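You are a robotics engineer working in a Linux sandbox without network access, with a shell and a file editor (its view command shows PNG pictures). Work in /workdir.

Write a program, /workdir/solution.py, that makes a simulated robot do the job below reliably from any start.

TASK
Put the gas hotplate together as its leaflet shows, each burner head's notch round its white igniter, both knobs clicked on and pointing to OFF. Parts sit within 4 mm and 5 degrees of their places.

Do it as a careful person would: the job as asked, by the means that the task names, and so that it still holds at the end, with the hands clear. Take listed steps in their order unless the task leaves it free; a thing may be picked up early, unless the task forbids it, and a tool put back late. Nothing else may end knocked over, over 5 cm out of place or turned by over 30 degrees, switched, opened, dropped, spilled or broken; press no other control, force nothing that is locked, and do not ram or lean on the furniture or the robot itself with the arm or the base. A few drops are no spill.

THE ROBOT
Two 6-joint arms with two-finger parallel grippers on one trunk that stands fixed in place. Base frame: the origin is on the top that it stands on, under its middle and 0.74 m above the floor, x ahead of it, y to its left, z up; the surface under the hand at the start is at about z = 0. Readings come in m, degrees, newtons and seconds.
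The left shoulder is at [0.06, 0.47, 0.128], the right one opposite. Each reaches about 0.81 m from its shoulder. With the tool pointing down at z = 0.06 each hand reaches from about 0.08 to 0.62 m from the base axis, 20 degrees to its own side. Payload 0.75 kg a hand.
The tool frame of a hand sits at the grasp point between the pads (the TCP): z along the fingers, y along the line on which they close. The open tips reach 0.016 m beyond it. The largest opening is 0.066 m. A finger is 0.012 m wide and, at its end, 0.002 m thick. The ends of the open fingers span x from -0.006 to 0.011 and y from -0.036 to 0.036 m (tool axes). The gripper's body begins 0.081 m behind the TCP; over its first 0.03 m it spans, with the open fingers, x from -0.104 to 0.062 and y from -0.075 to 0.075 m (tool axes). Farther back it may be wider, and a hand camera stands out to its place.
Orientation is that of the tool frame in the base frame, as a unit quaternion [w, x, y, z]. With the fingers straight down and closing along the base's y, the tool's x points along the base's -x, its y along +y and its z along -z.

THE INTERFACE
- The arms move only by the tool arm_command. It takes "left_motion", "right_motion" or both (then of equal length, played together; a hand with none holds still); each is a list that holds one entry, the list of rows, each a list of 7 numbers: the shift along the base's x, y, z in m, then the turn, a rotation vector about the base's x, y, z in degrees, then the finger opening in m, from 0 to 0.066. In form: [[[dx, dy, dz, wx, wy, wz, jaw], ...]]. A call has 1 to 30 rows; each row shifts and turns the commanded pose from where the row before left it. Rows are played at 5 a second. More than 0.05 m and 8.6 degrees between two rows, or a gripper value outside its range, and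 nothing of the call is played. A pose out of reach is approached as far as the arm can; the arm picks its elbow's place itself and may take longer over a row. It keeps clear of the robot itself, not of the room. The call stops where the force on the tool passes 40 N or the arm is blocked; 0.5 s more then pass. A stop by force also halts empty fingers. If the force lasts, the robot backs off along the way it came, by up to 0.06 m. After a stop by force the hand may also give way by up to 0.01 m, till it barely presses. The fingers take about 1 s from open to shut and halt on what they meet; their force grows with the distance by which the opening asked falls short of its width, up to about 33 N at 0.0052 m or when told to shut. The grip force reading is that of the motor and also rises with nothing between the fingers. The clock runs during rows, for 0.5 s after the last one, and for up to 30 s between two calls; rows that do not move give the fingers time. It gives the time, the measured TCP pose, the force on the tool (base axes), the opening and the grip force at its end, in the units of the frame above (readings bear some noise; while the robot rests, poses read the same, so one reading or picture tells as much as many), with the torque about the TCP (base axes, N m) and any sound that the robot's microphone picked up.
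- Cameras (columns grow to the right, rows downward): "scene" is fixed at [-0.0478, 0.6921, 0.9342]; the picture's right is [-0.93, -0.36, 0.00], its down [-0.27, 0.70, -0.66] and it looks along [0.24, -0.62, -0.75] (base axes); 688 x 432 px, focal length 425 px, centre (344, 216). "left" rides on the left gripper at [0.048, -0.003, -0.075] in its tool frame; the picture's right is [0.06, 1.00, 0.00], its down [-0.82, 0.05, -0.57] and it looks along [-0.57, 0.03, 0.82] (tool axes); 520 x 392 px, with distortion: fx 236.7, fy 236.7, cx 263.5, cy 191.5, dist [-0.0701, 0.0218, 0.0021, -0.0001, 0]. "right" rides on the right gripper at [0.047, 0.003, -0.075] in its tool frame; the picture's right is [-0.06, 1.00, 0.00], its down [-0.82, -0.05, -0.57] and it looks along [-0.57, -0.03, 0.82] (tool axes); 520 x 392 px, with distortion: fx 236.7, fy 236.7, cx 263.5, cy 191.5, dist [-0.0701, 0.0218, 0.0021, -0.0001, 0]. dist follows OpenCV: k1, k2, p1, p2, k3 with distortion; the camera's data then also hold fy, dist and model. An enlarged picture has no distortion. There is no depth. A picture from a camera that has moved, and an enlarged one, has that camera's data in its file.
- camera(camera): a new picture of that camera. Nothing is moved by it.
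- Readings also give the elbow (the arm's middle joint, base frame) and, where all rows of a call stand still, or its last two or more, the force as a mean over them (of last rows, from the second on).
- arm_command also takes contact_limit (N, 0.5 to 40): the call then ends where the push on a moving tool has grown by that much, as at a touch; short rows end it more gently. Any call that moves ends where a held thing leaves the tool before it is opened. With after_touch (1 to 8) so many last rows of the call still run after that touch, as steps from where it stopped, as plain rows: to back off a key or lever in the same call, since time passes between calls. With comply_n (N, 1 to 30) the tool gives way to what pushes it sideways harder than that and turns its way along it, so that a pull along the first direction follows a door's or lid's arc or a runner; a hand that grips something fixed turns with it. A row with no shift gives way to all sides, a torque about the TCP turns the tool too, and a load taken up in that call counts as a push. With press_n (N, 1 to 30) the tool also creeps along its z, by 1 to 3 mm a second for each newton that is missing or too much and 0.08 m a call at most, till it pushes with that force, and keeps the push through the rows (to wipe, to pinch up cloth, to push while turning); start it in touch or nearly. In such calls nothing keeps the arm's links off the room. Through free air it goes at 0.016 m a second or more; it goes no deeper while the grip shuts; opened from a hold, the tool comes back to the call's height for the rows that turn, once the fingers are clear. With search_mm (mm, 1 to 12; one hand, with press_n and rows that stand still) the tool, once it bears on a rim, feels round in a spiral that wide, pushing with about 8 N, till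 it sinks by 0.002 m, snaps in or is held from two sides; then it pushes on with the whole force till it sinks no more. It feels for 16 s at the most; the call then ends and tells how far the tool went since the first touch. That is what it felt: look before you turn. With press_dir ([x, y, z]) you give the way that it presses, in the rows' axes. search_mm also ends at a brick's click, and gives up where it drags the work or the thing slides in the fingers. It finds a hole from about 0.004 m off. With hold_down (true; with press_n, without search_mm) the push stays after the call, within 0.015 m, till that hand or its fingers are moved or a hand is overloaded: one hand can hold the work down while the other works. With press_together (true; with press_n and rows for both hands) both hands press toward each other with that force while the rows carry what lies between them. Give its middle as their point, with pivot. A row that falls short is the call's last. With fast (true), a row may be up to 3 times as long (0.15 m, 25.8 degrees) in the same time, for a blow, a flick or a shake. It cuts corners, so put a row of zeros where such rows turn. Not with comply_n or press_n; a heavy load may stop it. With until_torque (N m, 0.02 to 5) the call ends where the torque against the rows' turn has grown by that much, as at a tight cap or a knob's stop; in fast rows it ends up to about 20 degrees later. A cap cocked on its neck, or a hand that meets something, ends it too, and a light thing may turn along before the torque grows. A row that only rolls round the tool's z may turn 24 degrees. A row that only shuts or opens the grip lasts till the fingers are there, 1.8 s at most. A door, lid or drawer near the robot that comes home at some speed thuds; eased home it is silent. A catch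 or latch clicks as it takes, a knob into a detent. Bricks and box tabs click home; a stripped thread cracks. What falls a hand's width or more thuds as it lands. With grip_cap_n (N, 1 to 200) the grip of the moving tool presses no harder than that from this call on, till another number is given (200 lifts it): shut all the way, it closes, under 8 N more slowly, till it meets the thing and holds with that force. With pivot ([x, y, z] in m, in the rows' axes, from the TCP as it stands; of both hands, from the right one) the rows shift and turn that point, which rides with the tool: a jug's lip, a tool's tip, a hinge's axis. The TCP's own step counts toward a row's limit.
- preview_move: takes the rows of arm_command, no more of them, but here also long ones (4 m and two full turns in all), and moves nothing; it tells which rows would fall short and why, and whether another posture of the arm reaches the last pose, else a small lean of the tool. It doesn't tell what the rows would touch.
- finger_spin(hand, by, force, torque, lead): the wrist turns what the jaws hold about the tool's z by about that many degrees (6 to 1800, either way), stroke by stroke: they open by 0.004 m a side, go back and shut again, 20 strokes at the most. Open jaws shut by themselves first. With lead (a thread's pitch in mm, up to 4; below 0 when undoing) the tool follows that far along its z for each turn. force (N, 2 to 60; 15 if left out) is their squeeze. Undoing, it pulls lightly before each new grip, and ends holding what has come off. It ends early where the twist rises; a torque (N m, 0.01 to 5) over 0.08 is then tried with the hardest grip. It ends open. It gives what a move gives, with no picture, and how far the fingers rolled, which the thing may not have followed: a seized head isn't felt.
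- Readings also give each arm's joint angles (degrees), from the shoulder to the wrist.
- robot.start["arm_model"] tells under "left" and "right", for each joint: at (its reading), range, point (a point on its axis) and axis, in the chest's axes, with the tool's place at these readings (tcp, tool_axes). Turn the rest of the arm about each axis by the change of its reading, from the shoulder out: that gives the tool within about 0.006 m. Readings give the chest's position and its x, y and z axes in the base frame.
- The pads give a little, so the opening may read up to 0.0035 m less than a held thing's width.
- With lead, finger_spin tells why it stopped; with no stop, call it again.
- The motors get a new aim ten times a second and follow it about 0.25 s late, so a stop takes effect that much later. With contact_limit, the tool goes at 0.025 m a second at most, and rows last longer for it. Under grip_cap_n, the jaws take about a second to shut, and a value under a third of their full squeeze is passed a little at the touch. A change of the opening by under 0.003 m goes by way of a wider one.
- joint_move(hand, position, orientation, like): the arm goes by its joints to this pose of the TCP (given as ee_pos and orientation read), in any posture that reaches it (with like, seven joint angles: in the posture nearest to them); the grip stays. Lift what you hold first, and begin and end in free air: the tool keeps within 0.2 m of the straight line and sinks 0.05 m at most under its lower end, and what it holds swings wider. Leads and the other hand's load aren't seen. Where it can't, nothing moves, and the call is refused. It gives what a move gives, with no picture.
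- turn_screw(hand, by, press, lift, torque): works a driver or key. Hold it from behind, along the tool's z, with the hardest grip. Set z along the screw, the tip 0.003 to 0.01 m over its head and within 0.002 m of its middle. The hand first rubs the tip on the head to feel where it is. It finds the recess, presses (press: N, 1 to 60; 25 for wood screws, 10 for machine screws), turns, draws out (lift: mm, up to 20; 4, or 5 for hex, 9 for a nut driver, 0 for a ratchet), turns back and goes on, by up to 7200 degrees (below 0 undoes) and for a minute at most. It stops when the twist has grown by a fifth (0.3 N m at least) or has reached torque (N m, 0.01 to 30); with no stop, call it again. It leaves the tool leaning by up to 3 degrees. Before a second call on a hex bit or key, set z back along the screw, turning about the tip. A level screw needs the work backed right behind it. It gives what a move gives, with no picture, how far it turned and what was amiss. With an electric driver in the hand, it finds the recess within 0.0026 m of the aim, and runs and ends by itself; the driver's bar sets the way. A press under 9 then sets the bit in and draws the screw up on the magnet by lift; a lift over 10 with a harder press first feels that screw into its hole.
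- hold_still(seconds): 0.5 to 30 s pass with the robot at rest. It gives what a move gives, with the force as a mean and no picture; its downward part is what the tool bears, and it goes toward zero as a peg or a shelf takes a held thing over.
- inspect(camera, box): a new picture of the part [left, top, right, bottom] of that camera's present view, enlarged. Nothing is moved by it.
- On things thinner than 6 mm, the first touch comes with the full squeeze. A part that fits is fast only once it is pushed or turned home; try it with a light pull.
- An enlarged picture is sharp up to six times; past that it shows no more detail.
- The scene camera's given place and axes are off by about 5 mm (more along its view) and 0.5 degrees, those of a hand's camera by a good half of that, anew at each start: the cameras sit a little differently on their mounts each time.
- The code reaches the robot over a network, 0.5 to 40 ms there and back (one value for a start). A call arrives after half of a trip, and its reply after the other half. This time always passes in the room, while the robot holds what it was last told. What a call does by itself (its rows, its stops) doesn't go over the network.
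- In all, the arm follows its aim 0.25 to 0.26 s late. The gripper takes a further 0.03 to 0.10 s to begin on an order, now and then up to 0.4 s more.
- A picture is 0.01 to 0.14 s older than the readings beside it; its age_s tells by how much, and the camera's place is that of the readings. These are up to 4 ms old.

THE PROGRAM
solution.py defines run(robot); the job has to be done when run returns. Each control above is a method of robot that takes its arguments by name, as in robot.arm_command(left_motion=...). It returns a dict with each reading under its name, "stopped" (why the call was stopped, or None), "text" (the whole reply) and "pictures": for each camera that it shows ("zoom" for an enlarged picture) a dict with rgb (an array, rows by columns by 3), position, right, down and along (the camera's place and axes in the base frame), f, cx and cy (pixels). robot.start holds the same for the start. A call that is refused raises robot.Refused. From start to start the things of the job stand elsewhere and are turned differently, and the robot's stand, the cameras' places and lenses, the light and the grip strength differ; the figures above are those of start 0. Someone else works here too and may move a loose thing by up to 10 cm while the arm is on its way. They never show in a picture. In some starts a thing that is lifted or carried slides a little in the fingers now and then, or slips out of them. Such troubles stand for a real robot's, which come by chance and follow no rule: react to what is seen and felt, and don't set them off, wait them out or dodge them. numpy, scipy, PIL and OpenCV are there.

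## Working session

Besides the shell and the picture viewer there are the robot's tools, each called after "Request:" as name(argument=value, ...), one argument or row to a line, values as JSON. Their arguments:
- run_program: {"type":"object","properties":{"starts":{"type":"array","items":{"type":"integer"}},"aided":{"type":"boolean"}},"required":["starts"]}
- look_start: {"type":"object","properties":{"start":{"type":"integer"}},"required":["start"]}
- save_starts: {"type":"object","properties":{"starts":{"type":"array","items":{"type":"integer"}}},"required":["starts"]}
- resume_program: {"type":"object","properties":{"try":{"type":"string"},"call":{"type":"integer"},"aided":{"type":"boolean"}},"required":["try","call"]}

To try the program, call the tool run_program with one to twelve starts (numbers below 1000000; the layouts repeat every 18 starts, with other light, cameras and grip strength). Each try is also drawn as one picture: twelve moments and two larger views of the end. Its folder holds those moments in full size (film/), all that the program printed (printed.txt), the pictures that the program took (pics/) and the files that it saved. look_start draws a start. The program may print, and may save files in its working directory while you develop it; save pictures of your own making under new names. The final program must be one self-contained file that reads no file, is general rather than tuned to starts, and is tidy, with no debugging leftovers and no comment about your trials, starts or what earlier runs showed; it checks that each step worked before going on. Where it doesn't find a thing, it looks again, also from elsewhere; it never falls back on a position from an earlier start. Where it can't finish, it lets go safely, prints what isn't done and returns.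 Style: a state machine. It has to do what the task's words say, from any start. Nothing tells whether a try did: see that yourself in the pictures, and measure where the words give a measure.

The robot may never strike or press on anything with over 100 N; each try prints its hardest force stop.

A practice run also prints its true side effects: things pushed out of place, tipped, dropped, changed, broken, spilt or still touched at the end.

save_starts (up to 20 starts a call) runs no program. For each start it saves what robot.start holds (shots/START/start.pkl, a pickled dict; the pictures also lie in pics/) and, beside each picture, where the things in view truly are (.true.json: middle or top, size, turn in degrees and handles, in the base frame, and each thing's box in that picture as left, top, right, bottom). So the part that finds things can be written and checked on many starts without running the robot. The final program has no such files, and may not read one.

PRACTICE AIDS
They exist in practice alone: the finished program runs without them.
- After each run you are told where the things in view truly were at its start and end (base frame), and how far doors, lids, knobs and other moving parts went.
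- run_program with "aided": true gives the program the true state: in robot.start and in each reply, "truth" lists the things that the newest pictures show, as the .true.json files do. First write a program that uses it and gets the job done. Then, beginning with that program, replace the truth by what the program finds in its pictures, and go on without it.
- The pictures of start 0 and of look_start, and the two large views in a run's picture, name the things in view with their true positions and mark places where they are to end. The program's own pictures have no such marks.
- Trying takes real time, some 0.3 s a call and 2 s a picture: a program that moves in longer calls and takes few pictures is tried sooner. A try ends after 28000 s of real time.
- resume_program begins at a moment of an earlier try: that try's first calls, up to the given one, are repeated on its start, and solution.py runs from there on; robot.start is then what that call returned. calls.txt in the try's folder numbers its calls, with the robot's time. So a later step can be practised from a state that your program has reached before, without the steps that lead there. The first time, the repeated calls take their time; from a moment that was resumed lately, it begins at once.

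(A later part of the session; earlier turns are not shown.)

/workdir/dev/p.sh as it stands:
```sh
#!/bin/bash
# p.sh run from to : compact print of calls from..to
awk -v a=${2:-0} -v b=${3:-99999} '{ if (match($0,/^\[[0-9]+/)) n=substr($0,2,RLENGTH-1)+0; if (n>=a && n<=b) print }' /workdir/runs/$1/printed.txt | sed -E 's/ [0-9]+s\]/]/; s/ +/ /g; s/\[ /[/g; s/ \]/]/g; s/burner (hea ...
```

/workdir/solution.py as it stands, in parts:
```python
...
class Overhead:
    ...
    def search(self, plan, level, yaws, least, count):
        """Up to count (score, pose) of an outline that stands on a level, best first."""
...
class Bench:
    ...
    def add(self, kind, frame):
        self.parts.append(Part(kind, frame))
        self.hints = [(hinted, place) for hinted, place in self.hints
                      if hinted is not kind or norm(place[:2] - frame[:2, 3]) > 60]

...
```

```bash
cd /workdir; W=220 dev/p.sh 025_start122 300 1300 | grep -E "meas head|CHECK" | cut -c1-200; cat dev/margins.py; cat src/g_find.py | sed -n 60,162p
```

```text
[339] meas head sup 0.84 325 at [317.5 125. 61.5] yaw 0.9 tilt 0.1 d [0.3 0.8 -0.2 0.1 0.1 0.8] | T [-2.5 1. -0.5] yaw -1.1 tilt 0
[345] meas head sup 0.93 299 at [532. 396. -5.3] yaw -72.8 tilt 0.6 d [-1.3 -3.3 -2.2 -0.2 -0.7 -0.5] | T [-4. 3.9 -5.3] yaw 0.2 tilt 0
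[350] meas head sup 0.92 295 at [532.3 395.4 -5.3] yaw -72.7 tilt 0.4 d [0.2 -0.6 0. 0.4 -0. 0.1] | T [-3.7 3.4 -5.3] yaw 0.3 tilt 0
[356] meas head sup 0.94 288 at [531.8 395.1 -5.] yaw -72.8 tilt 0.4 d [-0.4 -0.3 0.4 0.4 0.1 -0.] | T [-4.2 3. -5.] yaw 0.2 tilt 0
[400] meas head sup 0.92 296 at [105.2 65.6 0.4] yaw -30.0 tilt 0.1 d [3.2 -4.4 0.4 0. -0.1 -0.1] | T [-3.8 -1.4 0.4] yaw 0.0 tilt 0
[406] meas head sup 0.96 313 at [106.2 68. -0.5] yaw -29.8 tilt 0.1 d [1. 2.4 -0.9 0.1 0.1 0.2] | T [-2.8 1. -0.5] yaw 0.2 tilt 0
[411] meas head sup 0.98 311 at [106.2 68. -0.2] yaw -29.7 tilt 0.1 d [-0.1 0. 0.2 -0.1 -0.1 0.1] | T [-2.8 1. -0.2] yaw 0.3 tilt 0
[416] meas head sup 0.96 307 at [106. 67.9 -0.2] yaw -29.8 tilt 0.0 d [-0.1 -0.1 0. -0. -0. -0.1] | T [-3. 0.9 -0.2] yaw 0.2 tilt 0
[474] meas head sup 0.88 313 at [318. -51.8 61.1] yaw 0.1 tilt 0.1 d [0.5 0. -0.6 -0.1 -0.1 -0.] | T [-2.1 1.3 -0.9] yaw 0.1 tilt 0
[475] CHECK
[480] meas head sup 0.89 289 at [317.5 124.8 61.2] yaw 1.8 tilt 0.3 d [0. -0.2 -0.3 0.2 -0.2 0.8] | T [-2.5 0.8 -0.8] yaw -0.2 tilt 0
[484] meas head sup 0.89 290 at [317.7 125.3 60.8] yaw 1.9 tilt 0.2 d [0.3 0.3 -0.7 0. -0.3 0.9] | T [-2.3 1.3 -1.2] yaw -0.1 tilt 0
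[489] meas head sup 0.87 314 at [317.1 124.7 61.] yaw 1.7 tilt 0.1 d [-0.3 -0.4 -0.4 -0. -0.1 0.8] | T [-2.9 0.6 -1.] yaw -0.3 tilt 0
[494] meas head sup 0.9 292 at [318.5 -51.6 60.7] yaw 0.2 tilt 0.3 d [0.5 0.1 -0.4 0.4 -0. 0.1] | T [-1.6 1.3 -1.3] yaw 0.2 tilt 0
[498] meas head sup 0.9 288 at [318.3 -52.1 61.2] yaw 0.1 tilt 0.1 d [0.3 -0.3 0.1 0.2 0.1 -0.] | T [-1.7 0.9 -0.8] yaw 0.1 tilt 0
[503] meas head sup 0.91 312 at [318. -51.5 60.7] yaw 0.2 tilt 0.1 d [0. 0.2 -0.4 0. 0.1 0.1] | T [-2. 1.5 -1.3] yaw 0.2 tilt 0
[653] CHECK
[658] meas head sup 0.94 72 at [317.3 124.9 61.3] yaw 1.8 tilt 1.0 d [-0.2 0.1 -0.2 0.7 0.5 0.] | T [-2.6 0.8 -0.7] yaw -0.2 tilt 0
[663] meas head sup 0.99 71 at [317.7 125. 60.6] yaw 1.8 tilt 0.8 d [0.2 0.2 -0.8 -0.9 -0.2 -0.] | T [-2.3 1.1 -1.4] yaw -0.2 tilt 0
[669] meas head sup 0.83 99 at [317.4 124.5 60.2] yaw 1.3 tilt 0.8 d [-0.1 -0.3 -1.3 0.5 0.4 -0.5] | T [-2.5 0.4 -1.8] yaw -0.7 tilt 0
[675] meas head sup 0.93 72 at [318.2 -51.6 60.5] yaw 0.1 tilt 0.9 d [-0.1 0.1 -0.6 0. 1. -0.1] | T [-2.6 1.4 -1.5] yaw 0.1 tilt 0
[680] meas head sup 0.94 71 at [318.3 -51.9 61.3] yaw 0.2 tilt 0.5 d [-0. -0.2 0.2 0.3 0.5 -0.] | T [-2.7 1.1 -0.7] yaw 0.2 tilt 0
[686] meas head sup 0.87 100 at [318.2 -51.7 61.2] yaw -0.3 tilt 0.9 d [-0.1 -0. 0.1 -0.8 -0.1 -0.4] | T [-2.8 1.5 -0.8] yaw -0.3 tilt 0
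[965] CHECK
[970] meas head sup 1.0 58 at [316.8 124.2 61.8] yaw 1.7 tilt 0.7 d [-0.6 -0.7 0.3 0.6 0.2 -0.] | T [-2.2 1.1 -0.2] yaw -2.3 tilt 0
[976] meas head sup 1.0 53 at [317. 124.4 60.7] yaw 3.7 tilt 0.4 d [-0.4 -0.5 -0.8 -0.4 0.2 1.9] | T [-2. 1.5 -1.3] yaw -0.3 tilt 0
[983] meas head sup 0.82 85 at [316.4 124. 61.1] yaw 3.4 tilt 0.6 d [-0.9 -0.9 -0.4 0.1 0.5 1.7] | T [-2.4 1. -0.9] yaw -0.6 tilt 0
[990] meas head sup 0.98 56 at [318.4 -51.7 60.5] yaw 0.3 tilt 0.5 d [0.2 -0. -0.5 -0.4 0.2 0.2] | T [-2.6 1.4 -1.5] yaw 0.3 tilt 0
[996] meas head sup 1.0 53 at [318.4 -52. 61.] yaw 0.1 tilt 0.2 d [0.2 -0.3 -0. 0.1 0.3 -0.] | T [-2.5 1. -1.] yaw 0.1 tilt 0
[1003] meas head sup 0.87 82 at [318.2 -51.7 61.] yaw -0.2 tilt 0.8 d [-0. -0. -0. -0.6 -0.3 -0.3] | T [-2.9 1.4 -1.] yaw -0.2 tilt 0
[1231] CHECK
[1237] meas head sup 1.0 59 at [316.6 124.3 61.8] yaw 4.2 tilt 0.7 d [-0.1 0.1 0.4 0.5 0.2 0.7] | T [-2.3 1.2 -0.2] yaw 0.2 tilt 0
[1244] meas head sup 0.93 55 at [317. 124.2 61.] yaw 3.8 tilt 0.5 d [0.2 0. -0.5 -0.5 0.2 0.4] | T [-2. 1.3 -1.] yaw -0.2 tilt 0
[1252] meas head sup 0.84 91 at [316.3 123.9 61.3] yaw 3.5 tilt 0.5 d [-0.5 -0.2 -0.2 -0. 0.4 0.] | T [-2.6 0.9 -0.7] yaw -0.5 tilt 0
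[1260] meas head sup 0.98 57 at [318.3 -51.7 60.7] yaw 0.2 tilt 0.5 d [-0. 0. -0.4 -0.4 -0. 0.1] | T [-2.7 1.4 -1.3] yaw 0.2 tilt 0
[1267] meas head sup 1.0 53 at [318.4 -52.1 60.9] yaw 0.1 tilt 0.2 d [0. -0.4 -0.1 0.1 0.3 -0.] | T [-2.5 0.9 -1.1] yaw 0.1 tilt 0
[1275] meas head sup 0.85 81 at [318.2 -51.7 61.] yaw -0.3 tilt 0.9 d [-0.2 -0. -0.1 -0.7 -0.4 -0.3] | T [-2.9 1.4 -1.] yaw -0.3 tilt 0
"""final true offsets per kind over aided runs; head twist measured in VERIFY vs truth"""
import pickle,sys,glob,re,numpy as np
R={}; tw=[]; lat=[]
for d in sorted(sum((glob.glob(f'/workdir/runs/{n}_*') for n in sys.argv[1:]),[])):
    L=pickle.load(open(d+'/log.pkl','rb'))
    P=next(np.array(t['centre'])*1000 for e in L for t in e.get('truth') or [] if 'gas' in t['name'])
    P=np.array([round((P[0]+21.5)/10)*10,round(P[1]/5)*5]); last={}
    for e in L[-45:]:
        for t in (e.get('truth') or []) if e['pics'] else []:
            c=np.array(t['centre'])*1000; s=np.sign(c[1]-P[1]); off=c[:2]-P-(-108*('knob' in t['name']),88*s)
            if np.hypot(*off)<15: last[t['name'],s]=(np.hypot(*off),abs((t['yaw']+135)%90-45) if 'pan' not in t['name'] and 'cap' not in t['name'] else 0,t['tilt'])
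    for (k,s),v in last.items():
        R.setdefault(k,[]).append(v)
        if v[0]>3 or v[1]>2: print(d[14:],k,s,np.round(v,1))
    T=open(d+'/printed.txt').read().split('\n')
    for a,b in zip(T,T[1:]):
        if 'meas burner head' in a and re.search(r'seated -?1',b):
            m=re.findall(r'yaw (-?[\d.]+)',a); own=float(re.findall(r'(-?[\d.]+) *\] seated',b)[0]); tw.append((own,float(m[0])-float(m[1])))
    F=[(np.hypot(*e[s+'_force'][:2]),abs(e[s+'_force'][2])) for e in L for s in('left','right') if s+'_force' in e]
    lat.append(np.max(F,0).round().astype(int).tolist())
for k,v in R.items(): v=np.array(v); print(k,len(v),'xy',np.percentile(v[:,0],[50,90,100]).round(1),'yaw',np.bincount(v[:,1].astype(int)),'tilt',v[:,2].max())
tw=np.array(tw); e=tw[:,0]-tw[:,1]; print('head twist err',e.mean().round(2),e.std().round(2),np.abs(e).max().round(1),'measured mean',tw[:,0].mean().round(2),tw[:,0].std().round(2))
print(lat)
    """Poses, the likeliest first, in which a part may lie at any slant and height near a place."""
    grain = min(kind.radius / 15, 2.4)
    half = np.full(2, reach + kind.radius)
    yaws = range(0, 90, 5) if kind is GRATE else (0,)
    found = []
    for slant in range(0, 34 if kind is GRATE else 56, 11):
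        for bearing in np.linspace(0, 360, max(slant // 2, 1), endpoint=False):
            plane = pose((*near[:2], 50), turn(z=bearing) @ turn(y=slant))
            overhead = Overhead(view, grain, plane, -half, half)
            depth = 50 + 0.7 * reach * np.sin(np.radians(slant))
            for level in np.arange(-depth, depth, 13).round():
                found += overhead.search(kind.plan, level, yaws, 0.15, 3)
    return [frame for _, frame in sorted(found, key=lambda entry: -entry[0])]


def around(kind, frame, margin):
    """Points that enclose a part."""
    return apply(frame, drum(kind.radius + margin, 0, kind.height))


def redness(view, frame):
    """The share of red where a knob's skirt would be."""
    pixels = view.project(apply(frame, circle(13, 12, 24)[:, :3]))
    red, green, blue = view.sample(view.rgb, pixels[None])[0].astype(float).T
    free = view.free(pixels)
    return np.sum((red > 1.9 * np.maximum(green, blue)) & free) / max(free.sum(), 1)


def facing(view, kind, frame):
    """The frame turned about its axis to where the part's marks show best."""
    marks = Shape([kind.marks], kind.shape.solid, [])
    width = max(0.6 * view.scale_at(frame[:3, 3]), 1.0)

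    def score(turned):
        _, points, pixels, normals = view.outline(marks, turned)
        if not len(points):
            return 0.0
        offset, clarity = view.edges_across(pixels, normals, int(2 * width) + 1)
        return (clarity * np.exp(-0.5 * (offset / width) ** 2)).max(1).sum()

    return max((frame @ pose(rot=turn(z=yaw)) for yaw in range(0, 360, 3)), key=score)


def measure(view, kind, guess, reach, spread, turned=False):
    """Fits a part that is within reach mm of a guess; if turned, it may point any way."""
    fits = []
    if not kind.period:
        spread = (*spread[:5], 0.01)
    for start in (guess, view.slide(kind.shape, guess, reach)[0]):
        middle = apply(start, (0, 0, kind.height / 2))
        level = apply(guess, (0, 0, kind.height / 2))[2]
        start = pose(view.on_level(view.project(middle), level)[0] - middle) @ start
        if turned and kind.marks is not None:
            centred = Fit([view], kind.shape, start, spread).frame
            start = facing(view, kind, centred)
        fits.append(Fit([view], kind.shape, start, spread))
    best = max(fits, key=lambda fit: fit.support).frame
    ray = best[:3, 3] - view.frame[:3, 3]
    for start in (guess, pose(-0.03 * ray) @ best, pose(0.03 * ray) @ best):
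        fits.append(Fit([view], kind.shape, start, spread, slack=0.5))
    return max(fits, key=lambda fit: fit.support)


def measure_tipped(view, kind, guess, reach, pivot):
    """Fits a part that may have tipped about a pivot: far about its y, less so about its x."""
    best = measure(view, kind, guess, reach, LOOSE)
    near, far = np.arange(-20, 21, 5), np.arange(30, 61, 10)
    for swing in sorted(block(near, np.r_[near, far, -far], (0,)), key=norm)[1:]:
        if best.support > 0.74:
            break
        fit = measure(view, kind, pivot @ pose(rot=turn(*swing)) @ inv(pivot) @ guess, 6, LOOSE)
        if fit.support > best.support + 0.05 and fit.count > 50:
            best = fit
    return best


def measure_load(arm, kind):
    """Measures how a part sits in a hand, where it may have slid or swung; gives the view."""
    view = arm.look(around(kind, arm.tool @ arm.grip, 8))
    fit = measure_tipped(view, kind, arm.tool @ arm.grip, 8, arm.tool @ pose(FINGERTIP - (0, 0, 3)))
    if fit.support < 0.6:
        return None
    arm.grip = inv(arm.tool) @ fit.frame
    return view


def in_place(kind, frame, seat, most_twist):
    """Whether a part's pose is that of its seat. Glare on its rim can make it seem too low."""
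    off = frame[:3, 3] - seat[:3, 3]
    twist = abs(wrap(yaw_of(frame) - yaw_of(seat), kind.period)) if kind.period else 0
    return (norm(off[:2]) < 3.3 and -5.5 < off[2] < 2.2 and twist < most_twist
            and tilt_of(frame) < (6 if kind is CAP else 4))


def believable(view, kind, fit):
    """Whether a fit has found a part of this kind, seen well enough to be sure."""
    eye = view.frame[:3, 3] - fit.frame[:3, 3]
    in_view = view.free(view.project(around(kind, fit.frame, 0))).mean()
    if fit.count < (60 if in_view > 0.6 else 200) or unit(eye)[2] < 0.55:
        return False
    return fit.support > 0.68 and (redness(view, fit.frame) > 0.5) == (kind is KNOB)
```

```bash
cd /workdir; cat src/c_things.py src/d_view.py
```

```text
# --------------------------------------------------------------------------
# The things. A part's frame is in the middle of its underside, with x toward
# its notch or pointer. The hotplate's is on its top between the burners, with
# x toward the igniters and OFF.
# --------------------------------------------------------------------------

PLATE_HEIGHT = 64.0
BURNER_Y = 88.0
STEM_X = -108.0
IGNITER_X = 25.0
FOOT_SPAN = 63.0
FINGERTIP = np.array([3.3, 0.0, 16.0])
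TOOL_DOWN = np.diag([-1.0, 1.0, -1.0])


def plate_shape():
    def solid(x, y, z):
        y = np.abs(y)
        well, stem = np.hypot(x, y - BURNER_Y), np.hypot(x - STEM_X, y - BURNER_Y)
        body = slab((x, -141, 81), (y, -181, 181), (z, -PLATE_HEIGHT, 0))
        return np.minimum.reduce([
            np.maximum(body, -slab((well, -50, 46.2), (z, -13.2, 50))),
            slab((well, -14, 14), (z, -30, -2.3)),
            slab((well, -9, 8.6), (z, -30, 11), fillet=2),
            slab((np.hypot(x - IGNITER_X, y - BURNER_Y), -2, 2), (z, -30, 14)),
            slab((stem, -9, 8.7), (z, -9, 2.1)),
            slab((stem, -3, 2.8), (z, -9, 13), fillet=1)])

    lettering = np.vstack([
        rectangle(-4.6, 5.0, 24.8, 26.6, 0, 2), rectangle(-4.6, 5.0, 28.6, 30.4, 0, 2),
        rectangle(-4.6, 5.0, 35.0, 36.8, 0, 2), rectangle(-3.7, 4.1, -25.9, -24.5, 0, 2),
        rectangle(-3.7, -2.4, -30.0, -24.5, 0, 2), circle(4.0, 0, 12, (0.15, -35.05)),
        circle(2.7, 0, 8, (0.15, -35.05)), circle(3.65, 0, 12, (25.7, 6.4)),
        circle(2.5, 0, 8, (25.7, 6.4)), rectangle(22.1, 29.4, 0.3, 1.6, 0, 2),
        rectangle(22.1, 29.4, -6.1, -4.8, 0, 2), rectangle(28.2, 29.4, -3.6, 1.6, 0, 2),
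        rectangle(28.2, 29.4, -10.0, -4.8, 0, 2)])
    edges = [rectangle(-141.2, 81.1, -181.2, 181.2, 0, 5)]
    for y in (BURNER_Y, -BURNER_Y):
        well, stem, igniter = (0, y), (STEM_X, y), (IGNITER_X, y)
        edges += [circle(4.15, 0, 16, (a, y + b))
                  for a in (FOOT_SPAN, -FOOT_SPAN) for b in (FOOT_SPAN, -FOOT_SPAN)]
        edges += [circle(46.2, 0, 40, well), circle(14.05, -2.3, 28, well),
                  column(14.05, -13, -2.3, 4, well), column(8.65, -2.3, 9, 4, well),
                  circle(6.65, 8.8, 20, well, fillet=2), circle(5.75, 11.3, 14, well),
                  column(2.2, -13, 13, 10, igniter), circle(8.7, 2.1, 28, stem),
                  column(2.8, 2.1, 12, 6, stem), circle(1.8, 12, 12, stem, fillet=1),
                  lettering + [*stem, 0, 0, 0, 0, 0]]
    return Shape(edges, solid, [block((-141, 81), (-181, 181), (-PLATE_HEIGHT, 0))])


def leaflet_shape():
    """The leaning board; its frame is on the table in the middle of its front edge."""
    depth, half, height = 149.5, 210.0, 265.0
    slope = np.hypot(depth, height)

    def solid(x, y, z):
        return np.maximum(slab((x, 0, 193), (y, -half, half), (z, -height, height)),
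                          (z * depth - x * height) / slope)

    corners = np.array([(0, -half, 3), (0, half, 3), (depth, half, height), (depth, -half, height)])
    edges = [line(a, b, 40) for a, b in zip(corners, np.roll(corners, -1, axis=0))]
    return Shape(edges, solid, [np.vstack([corners, block((193,), (-half, half), (0,))])])


def pan_shape():
    def solid(x, y, z):
        r = np.hypot(x, y)
        return np.minimum.reduce([
            slab((r, 55.4, 58), (z, 11, 20)), slab((r, 43.4, 58), (z, 11, 13)),
            slab((r - 0.4 * z, 38.2, 40.6), (z, 0, 13)), slab((r, 31.9, 40.6), (z, 0, 2))])

    edges = [circle(58, 20, 90), circle(55.4, 20, 90), circle(58, 11, 60), circle(43.4, 13, 60),
             circle(39, 2, 40), circle(31.9, 2, 60)]
    return Shape(edges, solid, ring([(32, 0), (32, 2), (41, 0), (58, 11), (58, 20), (55, 20)]))


def notch_edges(z):
    cos, sin = np.cos(np.radians(9.3)), np.sin(np.radians(9.3))
    return np.vstack([line((20 * cos, 20 * s, z), (30 * cos, 30 * s, z), 14) for s in (sin, -sin)])


def head_shape():
    def solid(x, y, z):
        r = np.hypot(x, y)
        notch = np.minimum(x * np.tan(np.radians(9.3)) - np.abs(y), r - 19.6)
        return np.minimum.reduce([
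            np.maximum(slab((r, 9.55, 30), (z, 0, 8.8)), notch),
            slab((r, 15.5, 19.6), (z, 0, 20)), slab((r, 9.55, 19.6), (z, 0, 13))])

    edges = [circle(30, 8.8, 80, gap=10), circle(30, 0, 30, gap=10), circle(19.6, 20, 60),
             circle(15.5, 20, 60), circle(9.55, 13, 40), circle(9.55, 1, 40),
             notch_edges(8.8), notch_edges(0)]
    return Shape(edges, solid, [drum(30, 0, 9), drum(20, 9, 20)])


def cap_shape():
    def solid(x, y, z):
        r = np.hypot(x, y)
        return np.minimum.reduce([
            slab((r, -22, 22), (z, 5, 13.5), fillet=1.2), slab((r, -22, 22), (z, 5, 10)),
            slab((r, -14, 14), (z, 0, 15))])

    edges = [circle(20.8, 12.3, 110, fillet=1.2), circle(22, 5, 90), column(22, 5, 12, 3)]
    return Shape(edges, solid, [drum(22, 5, 14), drum(14, 0, 15)])


def grate_shape():
    def solid(x, y, z):
        out, aside = np.maximum(np.abs(x), np.abs(y)), np.minimum(np.abs(x), np.abs(y))
        foot = np.hypot(out - FOOT_SPAN, aside - FOOT_SPAN)
        prong = np.maximum(slab((out, 27, 65), (aside, -3, 2.9), (z, 0, 42)), 42.7 - 0.21 * out - z)
        return np.minimum.reduce([
            slab((out, 59.8, 66.3), (z, 20, 30)), prong,
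            slab((foot, -7, 6.5), (z, 8, 22)), slab((foot, -3, 3), (z, 0, 20))])

    foot = (FOOT_SPAN, FOOT_SPAN)
    side = [line((x, -55, z), (x, 55, z), 22) for x in (59.8, 66.3) for z in (20, 30)]
    side += [line((27, y, 42), (58, y, 42), 10) for y in (2.9, -2.9)]
    side += [line((27, y, 37), (58, y, 30.5), 8) for y in (2.9, -2.9)]
    side += [line((27, -2.5, z), (27, 2.5, z), 3) for z in (37, 42)]
    side += [column(6.5, 8, 20, 4, foot), circle(6.5, 8, 16, foot), column(3, 0, 8, 3, foot)]
    hulls = [block((59, 67), (-67, 67), (20, 30)), block((27, 66), (-3, 3), (30, 42)),
             drum(6.5, 0, 24, foot)]
    return Shape([fourfold(np.vstack(side))], solid,
                 [hull @ turn(z=90 * k) for hull in hulls for k in range(4)])


def pointer_edges():
    return polygon([(16.3, 0), (0.9, 3.55), (0.9, -3.55)], 27.6, 1.0)


def knob_shape():
    def solid(x, y, z):
        return np.minimum(slab((np.hypot(x, y), -19, 19), (z, 0, 12.7)),
                          slab((x, -17.9, 17.9), (y, -5.33, 5.33), (z, 5, 26.7), fillet=2))

    edges = [circle(19, 0, 80), circle(19, 12.7, 80), column(19, 0, 12.7, 6),
             rectangle(-15.9, 15.9, -3.33, 3.33, 24.7, 1.7, fillet=2), pointer_edges()]
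    edges += [column(2, 13.5, 24.5, 5, (x, y)) for x in (15.9, -15.9) for y in (3.33, -3.33)]
    return Shape(edges, solid, [drum(19, 0, 12.7), block((-18, 18), (-5.3, 5.3), (12, 27))])


def finger_shape(gap):
    """The fingers as their own camera sees them, in the tool's frame."""
    edges, hulls = [], []
    for side in (1, -1):
        def place(points):
            return (np.array(points, float) + (0, gap / 2, 0)) * (1, side, 1)

        outline = place([(-12.4, 2.9, -14), (-1.6, -0.15, 15.75), (8.2, -0.05, 16),
                         (8.2, 1.5, 16), (13.9, 15.5, -14)])
        edges += [line(a, b, n) for a, b, n in zip(outline, outline[1:], (24, 12, 2, 24))]
        hulls += [np.vstack([outline, place([(-28, 6, -55), (-28, 34, -55), (21.7, 34.6, -55),
                                             (21.7, 6, -55)])]),
                  place(block((0, 21), (8, 35), (-33, -75)))]
    return Shape(edges, lambda x, y, z: np.ones_like(x), hulls)


def hand_points(gap):
    """Points on the outside of the fingers, the gripper's body and the camera."""
    sections = np.array([(-55, -28, 22, 6, 40), (-32, -20, 22, 5, 38), (-14, -13, 14, 3, 16),
                         (1, -7, 11, 1, 9), (16, -2, 8, 0, 2)])
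    points = [GRIPPER_BODY]
    for z in (16, 11, 6, 0, -7, -14, -23, -32, -43, -55):
        x0, x1, y0, y1 = (np.interp(z, sections[:, 0], values) for values in sections.T[1:])
        across = gap / 2 + np.array([y0, (y0 + y1) / 2, y1])
        points.append(block((x0, (x0 + x1) / 2, x1), np.r_[across, -across], (z,)))
    return np.vstack(points)


def round_foot(points, radius, height):
    """How far points stay outside a cylinder round the upright axis of either arm."""
    x, y, z = points.T
    return np.maximum(np.hypot(x - 60, np.abs(y) - 470) - radius, z - height).min()


def stand_clearance(points):
    """How far points stay from the robot's own mast and the feet of its arms."""
    x, y, z = points.T
    mast = np.minimum.reduce([slab((np.hypot(x, y), -49, 49), (z, -50, 48), fillet=1),
                              slab((np.hypot(x, y), -37, 37), (z, 0, 115), fillet=5),
                              np.hypot(x + 0.35 * np.maximum(z - 100, 0), y) - 22])
    return min(mast.min(), round_foot(points, 100, 22), round_foot(points, 68, 170))


def foot_clearance(tool, gap):
    """How far a hand is from where the robot holds it off its arms' feet, fingers as boxes."""
    across = gap / 2 + np.array([0, 20, 40])
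    fingers = apply(tool, block((-28, 22), np.r_[across, -across], (16, -20, -55)))
    return min(round_foot(fingers, 99, 24), round_foot(fingers, 88, 100),
               round_foot(apply(tool, GRIPPER_BODY), 72, 170))


def shoulder_clearance(points):
    """How far points stay outside the room that the arms' shoulders overhang."""
    return round_foot(points, 112, 170)


def joined(shape, others, their_edges=True):
    """One shape made of a shape and others, these given as (shape, pose in its frame)."""
    def solid(x, y, z):
        distance = shape.solid(x, y, z)
        for other, frame in others:
            rows = inv(frame)[:3].astype(np.float32)
            distance = np.minimum(distance, other.solid(*[a * x + b * y + c * z + d
                                                          for a, b, c, d in rows]))
        return distance

    edges = [shape.edges] + [
        np.c_[apply(frame, other.edges[:, :3]), other.edges[:, 3:6] @ frame[:3, :3].T,
              other.edges[:, 6]] for other, frame in others if their_edges]
    return Shape([e[e[:, 6] >= 0] for e in edges], solid, shape.hulls)


@dataclass(eq=False)
class Hold:
    """A way to hold a part: the fingertips' place on it and the hand's heading."""
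    at: tuple
    yaw: float
    width: float
    opening: float
    step: int            # it repeats at every so many degrees round the part
    cant: float = 0.0    # by which the inner fingertip is raised
    cost: float = 0.0    # over 0 for a makeshift

    def tool(self, angle, lean):
        """The tool in the part's frame, taken round the part and leant about its closing line."""
        rot = turn(x=-self.cant) @ turn(z=self.yaw) @ turn(y=lean) @ TOOL_DOWN
        at = np.array(self.at) + (0, 0, 4 * abs(np.sin(np.radians(lean))))
        return pose(rot=turn(z=angle)) @ pose(at - rot @ FINGERTIP, rot)


@dataclass(eq=False)
class Kind:
    name: str
    shape: Shape
    plan: list             # level edges that stand out from afar
    radius: float
    height: float
    period: float          # turn after which it looks the same; 0 if it is round
    seat: tuple            # x and z of its place on the hotplate
    entry: float           # z at which it first meets what it goes on
    guided: float          # z from which that guides it
    play: float            # how far off it may be on going in
    holds: list
    marks: object = None   # edges that tell which way it points


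GRIPPER_BODY = np.vstack([block(np.linspace(-104, 62, 6), np.linspace(-75, 75, 6), (-81, -120)),
                          block((40, 70), (-25, 0, 25), (-62,))])
PLATE = plate_shape()
PLATE_PLAN = [rectangle(-141, 81, -181, 181, 0, 6), circle(46, 0, 70, (0, BURNER_Y)),
              circle(46, 0, 70, (0, -BURNER_Y))]
LEAFLET = leaflet_shape()
PAN = Kind("drip pan", pan_shape(), [circle(58, 19, 90), circle(43.4, 12, 50), circle(32, 2, 50)],
           radius=58, height=20, period=0, seat=(0, -11), entry=15, guided=-7, play=1.2,
           holds=[Hold((0, 56.7, 14.3), yaw, 2.5, 16, step=15) for yaw in (0, 180)])
HEAD = Kind("burner head", head_shape(),
            [circle(30, 8, 80), circle(19.5, 19, 30), circle(15.5, 19, 30), circle(9.5, 12, 24)],
            radius=30, height=20, period=360, seat=(0, -2.3), entry=15, guided=7.5, play=0.6,
            holds=[Hold((0, 0, 10.8), 180, 39, 54, step=15)], marks=notch_edges(8.8))
CAP = Kind("burner cap", cap_shape(), [circle(22.2, 11, 80)],
           radius=22, height=15, period=0, seat=(0, 12.8), entry=18, guided=16.5, play=0.6,
           holds=[Hold((0, 0, 4), 0, 44, 60, step=15)])
GRATE = Kind("grate", grate_shape(),
             [fourfold(line((x, -56, 26), (x, 56, 26), 30)) for x in (59, 67)]
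             + [fourfold(line((28, y, 39), (56, y, 39), 10)) for y in (3, -3)],
             radius=96, height=42, period=90, seat=(0, -7.5), entry=0, guided=-1.5, play=0.6,
             holds=[Hold((0, 46.7, 28.3), yaw, 39, 52, step=90, cant=5) for yaw in (0, 180)]
             + [Hold((60.5, 60.5, 15), yaw, 18.5, 32, step=90, cost=8) for yaw in (-45, 135)])
KNOB = Kind("knob", knob_shape(), [circle(19.3, 8, 60)],
            radius=19, height=27, period=360, seat=(STEM_X, 1.5), entry=13, guided=11, play=0.5,
            holds=[Hold((0, 0, 14.2), 0, 10.5, 26, step=180),
                   Hold((0, 0, 3.5), 0, 38, 50, step=15, cost=3)], marks=pointer_edges())
LEAFLET_ORDER = (PAN, HEAD, CAP, GRATE, KNOB)


# --------------------------------------------------------------------------
# Pictures, and fitting shapes to them
# --------------------------------------------------------------------------

def camera_frame(picture):
    axes = np.array([picture["right"], picture["down"], picture["along"]], float).T
    return pose(1000 * np.array(picture["position"]), turn(*turn_of(axes)))


def toned(rgb):
    """Colours on a scale that gives dark things as much contrast as bright ones."""
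    return 100 * np.log(rgb.astype(np.float32) + 30)


def edge_field(tone, blur=1.0, faint=1.0):
    """Sharp edges as doubled-angle direction vectors of length up to one."""
    detail = cv2.GaussianBlur(tone, (0, 0), blur) - 0.8 * cv2.GaussianBlur(tone, (0, 0), 3 * blur)
    gx = cv2.Sobel(detail, cv2.CV_32F, 1, 0, scale=1 / 8)
    gy = cv2.Sobel(detail, cv2.CV_32F, 0, 1, scale=1 / 8)
    xx, yy, xy = (cv2.transform(product, np.full((1, 3), 1 / 3))
                  for product in (gx * gx, gy * gy, gx * gy))
    strongest = cv2.dilate(xx + yy, np.ones((3, 3), np.uint8))
    scale = np.sqrt((xx + yy) * strongest) + faint ** 2
    return np.dstack([(xx - yy) / scale, 2 * xy / scale])


def match(field, pixels, normals):
    """For each shift (as a place in the field), how well the edges at pixels + shift agree."""
    pixels = np.round(pixels).astype(int)
    low = np.minimum(pixels.min(0), 0)
    high = np.maximum(pixels.max(0), 0)
    stencil = np.zeros((*(high - low + 1)[::-1], 2), np.float32)
    nx, ny = normals.T
    np.add.at(stencil, (pixels[:, 1] - low[1], pixels[:, 0] - low[0]),
              np.c_[nx * nx - ny * ny, 2 * nx * ny] / len(pixels))
    padded = cv2.copyMakeBorder(field, -low[1], high[1], -low[0], high[0], cv2.BORDER_CONSTANT)
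    return cv2.matchTemplate(padded, stencil, cv2.TM_CCORR)


class View:
    """An undistorted picture, its camera's pose and a mask of what is in the way."""

    def __init__(self, picture, frame):
        self.rgb = np.ascontiguousarray(picture["rgb"], np.uint8)
        self.tone = toned(self.rgb)
        self.smooth = cv2.GaussianBlur(np.sqrt(self.rgb.astype(np.float32) + 20) * 20, (0, 0), 0.7)
        self.f = float(picture["f"])
        self.centre = np.array([picture["cx"], picture["cy"]]) - 0.5
        self.size = np.array(self.rgb.shape[1::-1])
        self.frame = frame
        self.hidden = np.zeros(self.rgb.shape[:2], np.uint8)

    def local(self, points):
        return (np.asarray(points, float) - self.frame[:3, 3]) @ self.frame[:3, :3]

    def project(self, points):
        local = self.local(points)
        return self.centre + self.f * local[..., :2] / np.maximum(local[..., 2:], 1.0)

    def project_plane(self, plane, grid):
        """The pixels of a grid of (x, y) on a plane."""
        lens = np.array([[self.f, 0, self.centre[0]], [0, self.f, self.centre[1]], [0, 0, 1]])
        scaled = cv2.transform(grid, lens @ (inv(self.frame) @ plane)[:3, [0, 1, 3]])
        return scaled[..., :2] / np.maximum(scaled[..., 2:], 1.0)

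    def scale_at(self, point):
        """Pixels per mm."""
        return self.f / max(self.local(point)[2], 30.0)

    def on_level(self, pixels, z):
        """Where the rays through the pixels meet the level z."""
        pixels = np.atleast_2d(pixels)
        rays = np.c_[(pixels - self.centre) / self.f, np.ones(len(pixels))] @ self.frame[:3, :3].T
        return self.frame[:3, 3] + rays * (z - self.frame[2, 3]) / np.minimum(rays[:, 2:], -1e-3)

    def silhouette(self, hulls, frame):
        mask = np.zeros_like(self.hidden)
        for hull in hulls:
            points = apply(frame, hull)
            points = points[self.local(points)[:, 2] > 8]
            if len(points) > 2:
                pixels = np.round(self.project(points)).astype(np.int32)
                cv2.fillConvexPoly(mask, cv2.convexHull(pixels), 1)
        return mask

    def hide(self, hulls, frame, margin=2.0):
        """Masks what a thing covers, and margin mm round it."""
        clear = cv2.distanceTransform(1 - self.silhouette(hulls, frame), cv2.DIST_L2, 3)
        self.hidden[clear < 2 + margin * self.scale_at(frame[:3, 3])] = 1

    def free(self, pixels):
        """Which of the pixels are in the picture and not masked."""
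        (cols, rows), (width, height) = np.moveaxis(pixels, -1, 0), self.size
        inside = (cols > 3) & (rows > 3) & (cols < width - 4) & (rows < height - 4)
        spot = tuple(np.where(inside, values + 0.5, 0).astype(int) for values in (rows, cols))
        return inside & (self.hidden[spot] == 0)

    def sample(self, image, pixels):
        return cv2.remap(image, pixels.astype(np.float32), None, cv2.INTER_LINEAR,
                         borderMode=cv2.BORDER_REPLICATE)

    def outline(self, shape, frame):
        """The edge samples that can be seen: their numbers, places, pixels and normals."""
        eye = apply(inv(frame), self.frame[:3, 3])
        points, tangents = shape.contour(eye)
        pixels = self.project(apply(frame, points))
        index = np.flatnonzero(self.free(pixels))
        index = index[shape.shows(points[index], eye)]
        points, pixels = points[index], pixels[index]
        along = unit(self.project(apply(frame, points + 0.1 * tangents[index])) - pixels)
        return index, points, pixels, along[:, ::-1] * [1, -1]

    def edges_across(self, pixels, normals, reach):
        """Offsets along each normal at which an edge may lie, and how clear each is (0 to 1)."""
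        steps = np.arange(-reach - 4, reach + 5)
        across = pixels[:, None] + steps[:, None] * normals[:, None]
        along = (normals[:, ::-1] * [1, -1])[:, None]
        strips = [self.sample(self.smooth, across + k * along) for k in (-1.5, 0, 1.5)]
        profile = sum(strips) / 3
        slope = norm(profile[:, 2:] - profile[:, :-2], axis=2) / 2
        skew = norm(strips[2] - strips[0], axis=2)[:, 4:-4] / 3
        before, here, after = slope[:, 2:-4], slope[:, 3:-3], slope[:, 4:-2]
        rise = here - np.minimum(slope[:, :-6], slope[:, 6:])
        peak = (here >= before) & (here > after) & (skew < 0.5 * here + 0.5) & (rise > 0.4 * here)
        offset = steps[4:-4] + 0.5 * (after - before) / np.maximum(2 * here - before - after, 1e-3)
        clarity = np.clip((rise - 0.8) / 2.5, 0, 1) * peak * self.free(across[:, 4:-4])
        return np.where(peak, offset, 0), clarity

    def slide(self, shape, frame, reach):
        """The frame shifted across the view by up to reach mm to where the edges agree best."""
        _, points, pixels, normals = self.outline(shape, frame)
        if len(points) < 12:
            return frame, 0.0
        scale = self.scale_at(apply(frame, points.mean(0)))
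        shrink = min(1.0, 1.2 / scale)
        size = tuple(np.round(self.size * shrink).astype(int))
        field = edge_field(cv2.resize(self.tone, size, interpolation=cv2.INTER_AREA))
        field[cv2.resize(self.hidden, size, interpolation=cv2.INTER_NEAREST) > 0] = 0
        middle = np.round(pixels.mean(0) * shrink)
        score = match(field, (pixels + 0.5) * shrink - 0.5 - middle, normals)
        score = cv2.GaussianBlur(score, (0, 0), 0.8)
        rows, cols = np.indices(score.shape)
        score[np.hypot(cols - middle[0], rows - middle[1]) > reach * scale * shrink] = -1
        _, best, _, spot = cv2.minMaxLoc(score)
        shift = self.frame[:3, :2] @ (spot - middle) / (scale * shrink)
        return pose(shift) @ frame, best


class Fit:
    """The pose at which a shape lies on the edges in some views.

    guess and spread (standard deviations of its shift and turn) hold what the
    edges leave open; slack is how far (mm) an edge may be from its start.
    """

    def __init__(self, views, shape, guess, spread, slack=2.0, start=None):
        self.frame = guess if start is None else start
        self.support, self.count, self.info = 0.0, 0, np.zeros((6, 6))
        prior = np.diag(1 / np.square(np.array(spread, float)))
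        for stage in (1.0, 0.6, 0.35, 0.2, 0.0, 0.0):
            found = [self._search(view, shape, slack * stage) for view in views]
            found = [edges for edges in found if edges]
            if not found:
                self.support, self.count = 0.0, 0
                return
            for _ in range(4):
                rows, miss, weight, hit = map(np.concatenate, zip(*map(self._equations, found)))
                self.info = rows.T @ (rows * weight[:, None])
                pull = rows.T @ (weight * miss) - prior @ between(guess, self.frame)
                self.frame = moved(self.frame, np.linalg.solve(self.info + prior, pull))
            self.support, self.count = float(hit.mean()), len(hit)

    def _search(self, view, shape, slack):
        _, points, pixels, normals = view.outline(shape, self.frame)
        if len(points) < 12:
            return None
        scale = view.scale_at(apply(self.frame, points.mean(0)))
        width = max(slack * scale, 0.15 * scale, 0.8)
        offset, clarity = view.edges_across(pixels, normals, int(2.5 * width) + 2)
        return view, points, pixels, normals, offset, clarity, width

    def _equations(self, found):
        view, points, pixels, normals, offset, clarity, width = found
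        places = apply(self.frame, points)
        now = view.project(places)
        apart = offset - np.sum((now - pixels) * normals, axis=1, keepdims=True)
        likely = clarity * np.exp(-0.5 * (apart / width) ** 2)
        total = likely.sum(1)
        inward = -np.sum(normals * (now - view.centre), axis=1) / view.f
        slope = np.c_[normals, inward] @ view.frame[:3, :3].T * view.f / view.local(places)[:, 2:]
        rows = np.c_[slope, np.radians(np.cross(places - self.frame[:3, 3], slope))]
        miss = (likely * apart).sum(1) / (total + 1e-9)
        return rows, miss, total / (total + 0.15) / width ** 2, likely.max(1) > 0.25
```

```bash
cd /workdir; cat dev/build.sh; dev/build.sh final; wc -l solution.py; awk 'length>100' solution.py | wc -l; sed -n 1,175p solution.py; cat src/e_chain.py; sed -n 1,60p src/g_find.py
```

```text
#!/bin/bash
# build.sh final | build.sh [extra files]
cd /workdir
if [ "$1" = final ]; then cat src/[a-z]_*.py > solution.py; else cat src/[a-z]_*.py "$@" dev/spy.py $POST > solution.py; fi
python3 -c "import ast;ast.parse(open('solution.py').read())" && wc -l solution.py
2113 solution.py
2113 solution.py
0
"""Puts the gas hotplate together: drip pans, burner heads, caps, grates, knobs.

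Things are found by fitting edge models to the cameras' pictures. The arms are
calibrated on the hotplate; each part is then measured in the hand, lined up by
sight and lowered by feel. A part that lies on the wrong side is passed on by
way of the worktop between the arms. The state machine is at the end.
"""
from dataclasses import dataclass
from enum import Enum, auto

import cv2
import numpy as np
from scipy.optimize import least_squares
from scipy.spatial.transform import Rotation

inv = np.linalg.inv
norm = np.linalg.norm


# --------------------------------------------------------------------------
# Poses: 4 x 4 matrices, lengths in mm, angles in degrees
# --------------------------------------------------------------------------

def turn(x=0.0, y=0.0, z=0.0):
    """Rotation matrix of a rotation vector."""
    return Rotation.from_rotvec([x, y, z], degrees=True).as_matrix()


def turn_of(rot):
    """Rotation vector of a rotation matrix."""
    return Rotation.from_matrix(rot).as_rotvec(degrees=True)


def pose(at=(0, 0, 0), rot=None):
    out = np.eye(4)
    out[:3, 3] = at
    if rot is not None:
        out[:3, :3] = rot
    return out


def apply(frame, points):
    return np.asarray(points, float) @ frame[:3, :3].T + frame[:3, 3]


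def moved(frame, step):
    """The frame shifted by step[:3] and turned about its origin by step[3:]."""
    return pose(frame[:3, 3] + step[:3], turn(*step[3:]) @ frame[:3, :3])


def between(start, end):
    """The step that moves start to end."""
    return np.r_[end[:3, 3] - start[:3, 3], turn_of(end[:3, :3] @ start[:3, :3].T)]


def raised(frame, height):
    return pose((0, 0, height)) @ frame


def wrap(angle, period=360.0):
    return (angle + period / 2) % period - period / 2


def heading(vector):
    return np.degrees(np.arctan2(vector[1], vector[0]))


def yaw_of(frame):
    return heading(frame[:2, 0])


def tilt_of(frame):
    return np.degrees(np.arccos(np.clip(frame[2, 2], -1, 1)))


def levelled(frame):
    return pose(frame[:3, 3], turn(z=yaw_of(frame)))


def unit(vectors):
    return vectors / (norm(vectors, axis=-1, keepdims=True) + 1e-12)


# --------------------------------------------------------------------------
# Shapes: the edges to look for and the solid that hides some of them
# --------------------------------------------------------------------------

def line(start, end, count, fillet=0.0):
    """Edge samples, one a row: place, direction and radius of its rounding."""
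    start, end = np.array(start, float), np.array(end, float)
    along = (np.arange(count)[:, None] + 0.5) / count
    return np.c_[start + along * (end - start), np.tile(unit(end - start), (count, 1)),
                 np.full(count, fillet)]


def circle(radius, z, count, at=(0, 0), fillet=0.0, gap=0.0):
    """Edge samples of a level circle that leaves out gap degrees either side of x."""
    angle = np.radians(gap + (360 - 2 * gap) * (np.arange(count) + 0.5) / count)
    cos, sin, one = np.cos(angle), np.sin(angle), np.ones(count)
    return np.c_[at[0] + radius * cos, at[1] + radius * sin, z * one,
                 -sin, cos, 0 * one, fillet * one]


def polygon(corners, z, spacing, fillet=0.0):
    corners = np.c_[np.array(corners, float), np.full(len(corners), z)]
    return np.vstack([line(a, b, max(1, int(norm(b - a) / spacing)), fillet)
                      for a, b in zip(corners, np.roll(corners, -1, axis=0))])


def rectangle(x0, x1, y0, y1, z, spacing, fillet=0.0):
    return polygon([(x0, y0), (x1, y0), (x1, y1), (x0, y1)], z, spacing, fillet)


def column(radius, z0, z1, count, at=(0, 0)):
    """The two flanks of an upright cylinder."""
    return line((*at, z0), (*at, z1), count, radius)


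def fourfold(edges):
    turns = [turn(z=90 * k).T for k in range(4)]
    return np.vstack([np.c_[edges[:, :3] @ rot, edges[:, 3:6] @ rot, edges[:, 6]]
                      for rot in turns])


def slab(*spans, fillet=0.0):
    """Signed distance to a rounded box, each span being (coordinate, low, high)."""
    out = [np.maximum(low - value, value - high) + fillet for value, low, high in spans]
    deepest = np.maximum.reduce(out)
    if not fillet:
        return deepest
    return np.sqrt(sum(np.maximum(o, 0) ** 2 for o in out)) + np.minimum(deepest, 0) - fillet


def block(xs, ys, zs):
    return np.array([(x, y, z) for x in xs for y in ys for z in zs], float)


def drum(radius, z0, z1, at=(0, 0)):
    return np.vstack([circle(radius, z, 24, at)[:, :3] for z in (z0, z1)])


def ring(section):
    """Convex pieces of a ring whose section is given as (radius, z) corners."""
    corners = np.array([(radius, 0, z) for radius, z in section], float)
    return [np.vstack([corners @ turn(z=angle + step) for step in (0, 10, 20)])
            for angle in range(0, 360, 20)]


class Shape:
    """Edges, solid (signed distance of x, y, z) and convex pieces of one kind of thing."""

    RAY = np.r_[0, 0.5, np.arange(1, 12), np.arange(12, 46, 1.5)].astype(np.float32)

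    def __init__(self, edges, solid, hulls):
        edges = np.vstack(edges)
        far_side = edges[edges[:, 6] > 0] * [1, 1, 1, 1, 1, 1, -1]
        self.edges = np.vstack([edges, far_side])
        self.solid = solid
        self.hulls = hulls
        self.points = np.vstack([self.edges[::3, :3], *hulls])

    def contour(self, eye):
        """Every edge sample, the rounded ones put where they are seen from the eye."""
        points, tangents = self.edges[:, :3], self.edges[:, 3:6]
        return points + self.edges[:, 6:] * unit(np.cross(tangents, eye - points)), tangents

    def shows(self, points, eye):
        start = points.T.astype(np.float32)[:, :, None]
        way = unit(eye - points).T.astype(np.float32)[:, :, None]
        return self.solid(*(start + way * self.RAY)).min(axis=1) > -0.15


# --------------------------------------------------------------------------
# The things. A part's frame is in the middle of its underside, with x toward
# its notch or pointer. The hotplate's is on its top between the burners, with
# --------------------------------------------------------------------------
# The arms
# --------------------------------------------------------------------------

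class Chain:
    """Kinematics of one arm, from the robot's own description of it."""

    def __init__(self, model, chest):
        self.used = [k for k, (low, high) in enumerate(model["range"]) if high > low]
        self.rest = np.array(model["at"])[self.used]
        self.limits = np.array(model["range"])[self.used]
        self.points = apply(chest, 1000 * np.array(model["point"])[self.used])
        self.axes = unit(np.array(model["axis"])[self.used] @ chest[:3, :3].T)
        axes = turn(*turn_of(np.array(model["tool_axes"]).T))
        self.tool = chest @ pose(1000 * np.array(model["tcp"]), axes)

    def forward(self, joints):
        """Tool pose, its change per degree of each joint, and the places of the joints."""
        turns = Rotation.from_rotvec(self.axes * (joints - self.rest)[:, None], degrees=True)
        rot, at = np.eye(3), np.zeros(3)
        points, axes = np.zeros((2, 6, 3))
        for k, own in enumerate(turns.as_matrix()):
            points[k], axes[k] = rot @ self.points[k] + at, rot @ self.axes[k]
            rot = rot @ own
            at = points[k] - rot @ self.points[k]
        tool = pose(at, rot) @ self.tool
        return tool, np.c_[np.radians(np.cross(axes, tool[:3, 3] - points)), axes].T, points

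    def solve(self, tool, joints):
        """Joint angles near the given ones that reach the pose, or None."""
        for _ in range(30):
            now, jacobian, _ = self.forward(joints)
            step = between(now, tool)
            if norm(step) < 0.01:
                return joints
            change = np.linalg.solve(jacobian.T @ jacobian + 1e-4 * np.eye(6), jacobian.T @ step)
            joints = joints + change * min(1, 20 / np.abs(change).max())
        return None

    def room(self, joints):
        """Degrees left to the nearest end of a joint's range."""
        if joints is None:
            return -180.0
        return min((joints - self.limits[:, 0]).min(), (self.limits[:, 1] - joints).min())


# --------------------------------------------------------------------------
# Finding and measuring things
# --------------------------------------------------------------------------

WORKTOP = np.array([[-80.0, -720.0], [800.0, 720.0]])
LYING = (10, 10, 2, 0.3, 0.3, 6)    # spread of a pose that rests on a level
LOOSE = (4, 4, 4, 4, 4, 4)          # spread of a pose that may be askew


class Overhead:
    """A view redrawn as seen square to a plane, in which to search for outlines that lie flat."""

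    def __init__(self, view, grain, plane, low, high):
        self.view, self.grain, self.plane, self.fields = view, grain, plane, {}
        self.grid = np.dstack(np.meshgrid(*[np.arange(a, b, grain, dtype=np.float32)
                                            for a, b in zip(low, high)]))
        scale = view.scale_at(view.on_level(view.size / 2, plane[2, 3])[0])
        self.tone = cv2.GaussianBlur(view.tone, (0, 0), max(0.4 * grain * scale, 0.3))

    @classmethod
    def of_worktop(cls, view, grain):
        seen = view.on_level(block((0, view.size[0]), (0, view.size[1]), (0,))[:, :2], 0)
        seen = np.vstack([seen, view.on_level(view.project(seen), 110)])[:, :2]
        low = np.clip(seen.min(0), WORKTOP[0], WORKTOP[1] - 50)
        return cls(view, grain, np.eye(4), low, np.clip(seen.max(0), low + 50, WORKTOP[1]))

    def field(self, z):
        if z not in self.fields:
            view = self.view
            pixels = view.project_plane(self.plane @ pose((0, 0, z)), self.grid)
            field = edge_field(view.sample(self.tone, pixels))
            self.fields[z] = field * view.free(pixels)[..., None]
        return self.fields[z]

    def search(self, plan, level, yaws, least, count):
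        """Up to count (score, pose) of an outline that stands on a level, best first."""
        plan = np.vstack(plan)
        best = np.full(self.grid.shape[:2], -1, np.float32)
        best_yaw = np.zeros_like(best)
        for yaw in yaws:
            rot, score = turn(z=yaw)[:2, :2], 0
            for z in np.unique(plan[:, 2]):
                edges = plan[plan[:, 2] == z]
                normals = (edges[:, 3:5] @ rot.T)[:, ::-1] * [1, -1]
                score += len(edges) / len(plan) * match(
                    self.field(level + z), edges[:, :2] @ rot.T / self.grain, normals)
            score = cv2.GaussianBlur(score, (0, 0), 0.7)
            best_yaw[score > best] = yaw
            best = np.maximum(best, score)
        found = []
        while len(found) < count and best.max() > least:
            _, score, _, (col, row) = cv2.minMaxLoc(best)
            place = pose((*self.grid[row, col], level), turn(z=best_yaw[row, col]))
            found.append((score, self.plane @ place))
            cv2.circle(best, (col, row), int(np.abs(plan[:, :2]).max() / self.grain), -1, -1)
        return found


def search_askew(view, kind, near, reach):
    """Poses, the likeliest first, in which a part may lie at any slant and height near a place."""
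```

```bash
cd /workdir; python3 - <<'E'
import ast,re,collections
src=open('solution.py').read(); tree=ast.parse(src)
names=collections.Counter(re.findall(r'[A-Za-z_]\w*',src))
defs=set()
for n in ast.walk(tree):
    if isinstance(n,(ast.FunctionDef,ast.ClassDef)): defs.add(n.name)
    if isinstance(n,ast.Assign):
        for t in n.targets:
            for m in ast.walk(t):
                if isinstance(m,ast.Name): defs.add(m.id)
                if isinstance(m,ast.Attribute): defs.add(m.attr)
    if isinstance(n,(ast.Import,ast.ImportFrom)):
        for a in n.names: defs.add(a.asname or a.name)
loads=collections.Counter()
for n in ast.walk(tree):
    if isinstance(n,ast.Name) and isinstance(n.ctx,ast.Load): loads[n.id]+=1
    if isinstance(n,ast.Attribute) and isinstance(n.ctx,ast.Load): loads[n.attr]+=1
print('never loaded:',sorted(d for d in defs if not loads[d]))
# unused locals / args
for f in ast.walk(tree):
    if isinstance(f,ast.FunctionDef):
        st={m.id for m in ast.walk(f) if isinstance(m,ast.Name) and isinstance(m.ctx,ast.Store)}|{a.arg for a in f.args.args}
        ld={m.id for m in ast.walk(f) if isinstance(m,ast.Name) and isinstance(m.ctx,ast.Load)}
        u=st-ld-{'_','self'}
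        if u: print(f.name,u)
print([ (i+1,l) for i,l in enumerate(src.split('\n')) if re.search(r'truth|debug|open\(|pickle|TODO|trial|run \d|start \d',l,re.I)])
E
grep -n "print(" solution.py
```

```text
never loaded: ['_', '__init__', 'align', 'carry', 'check', 'choose', 'click', 'finish', 'grasp', 'locate', 'put_down', 'recover', 'release', 'set_aside', 'survey', 'verify', 'withdraw']
[]
1801:                print(f"{state.name}: {trouble}")
1815:            print("No leaflet's board is to be seen behind the hotplate.")
2035:                print(f"The {side} {part.kind.name} does not sit right.")
2089:                    print(f"FINISH, {arm.side} hand: {trouble}")
2091:            print(f"Not done: the {BURNERS[burner]} {kind.name}.")
```

```bash
cd /workdir; cp solution.py dev/final_026.py
```

```text
(no output)
```

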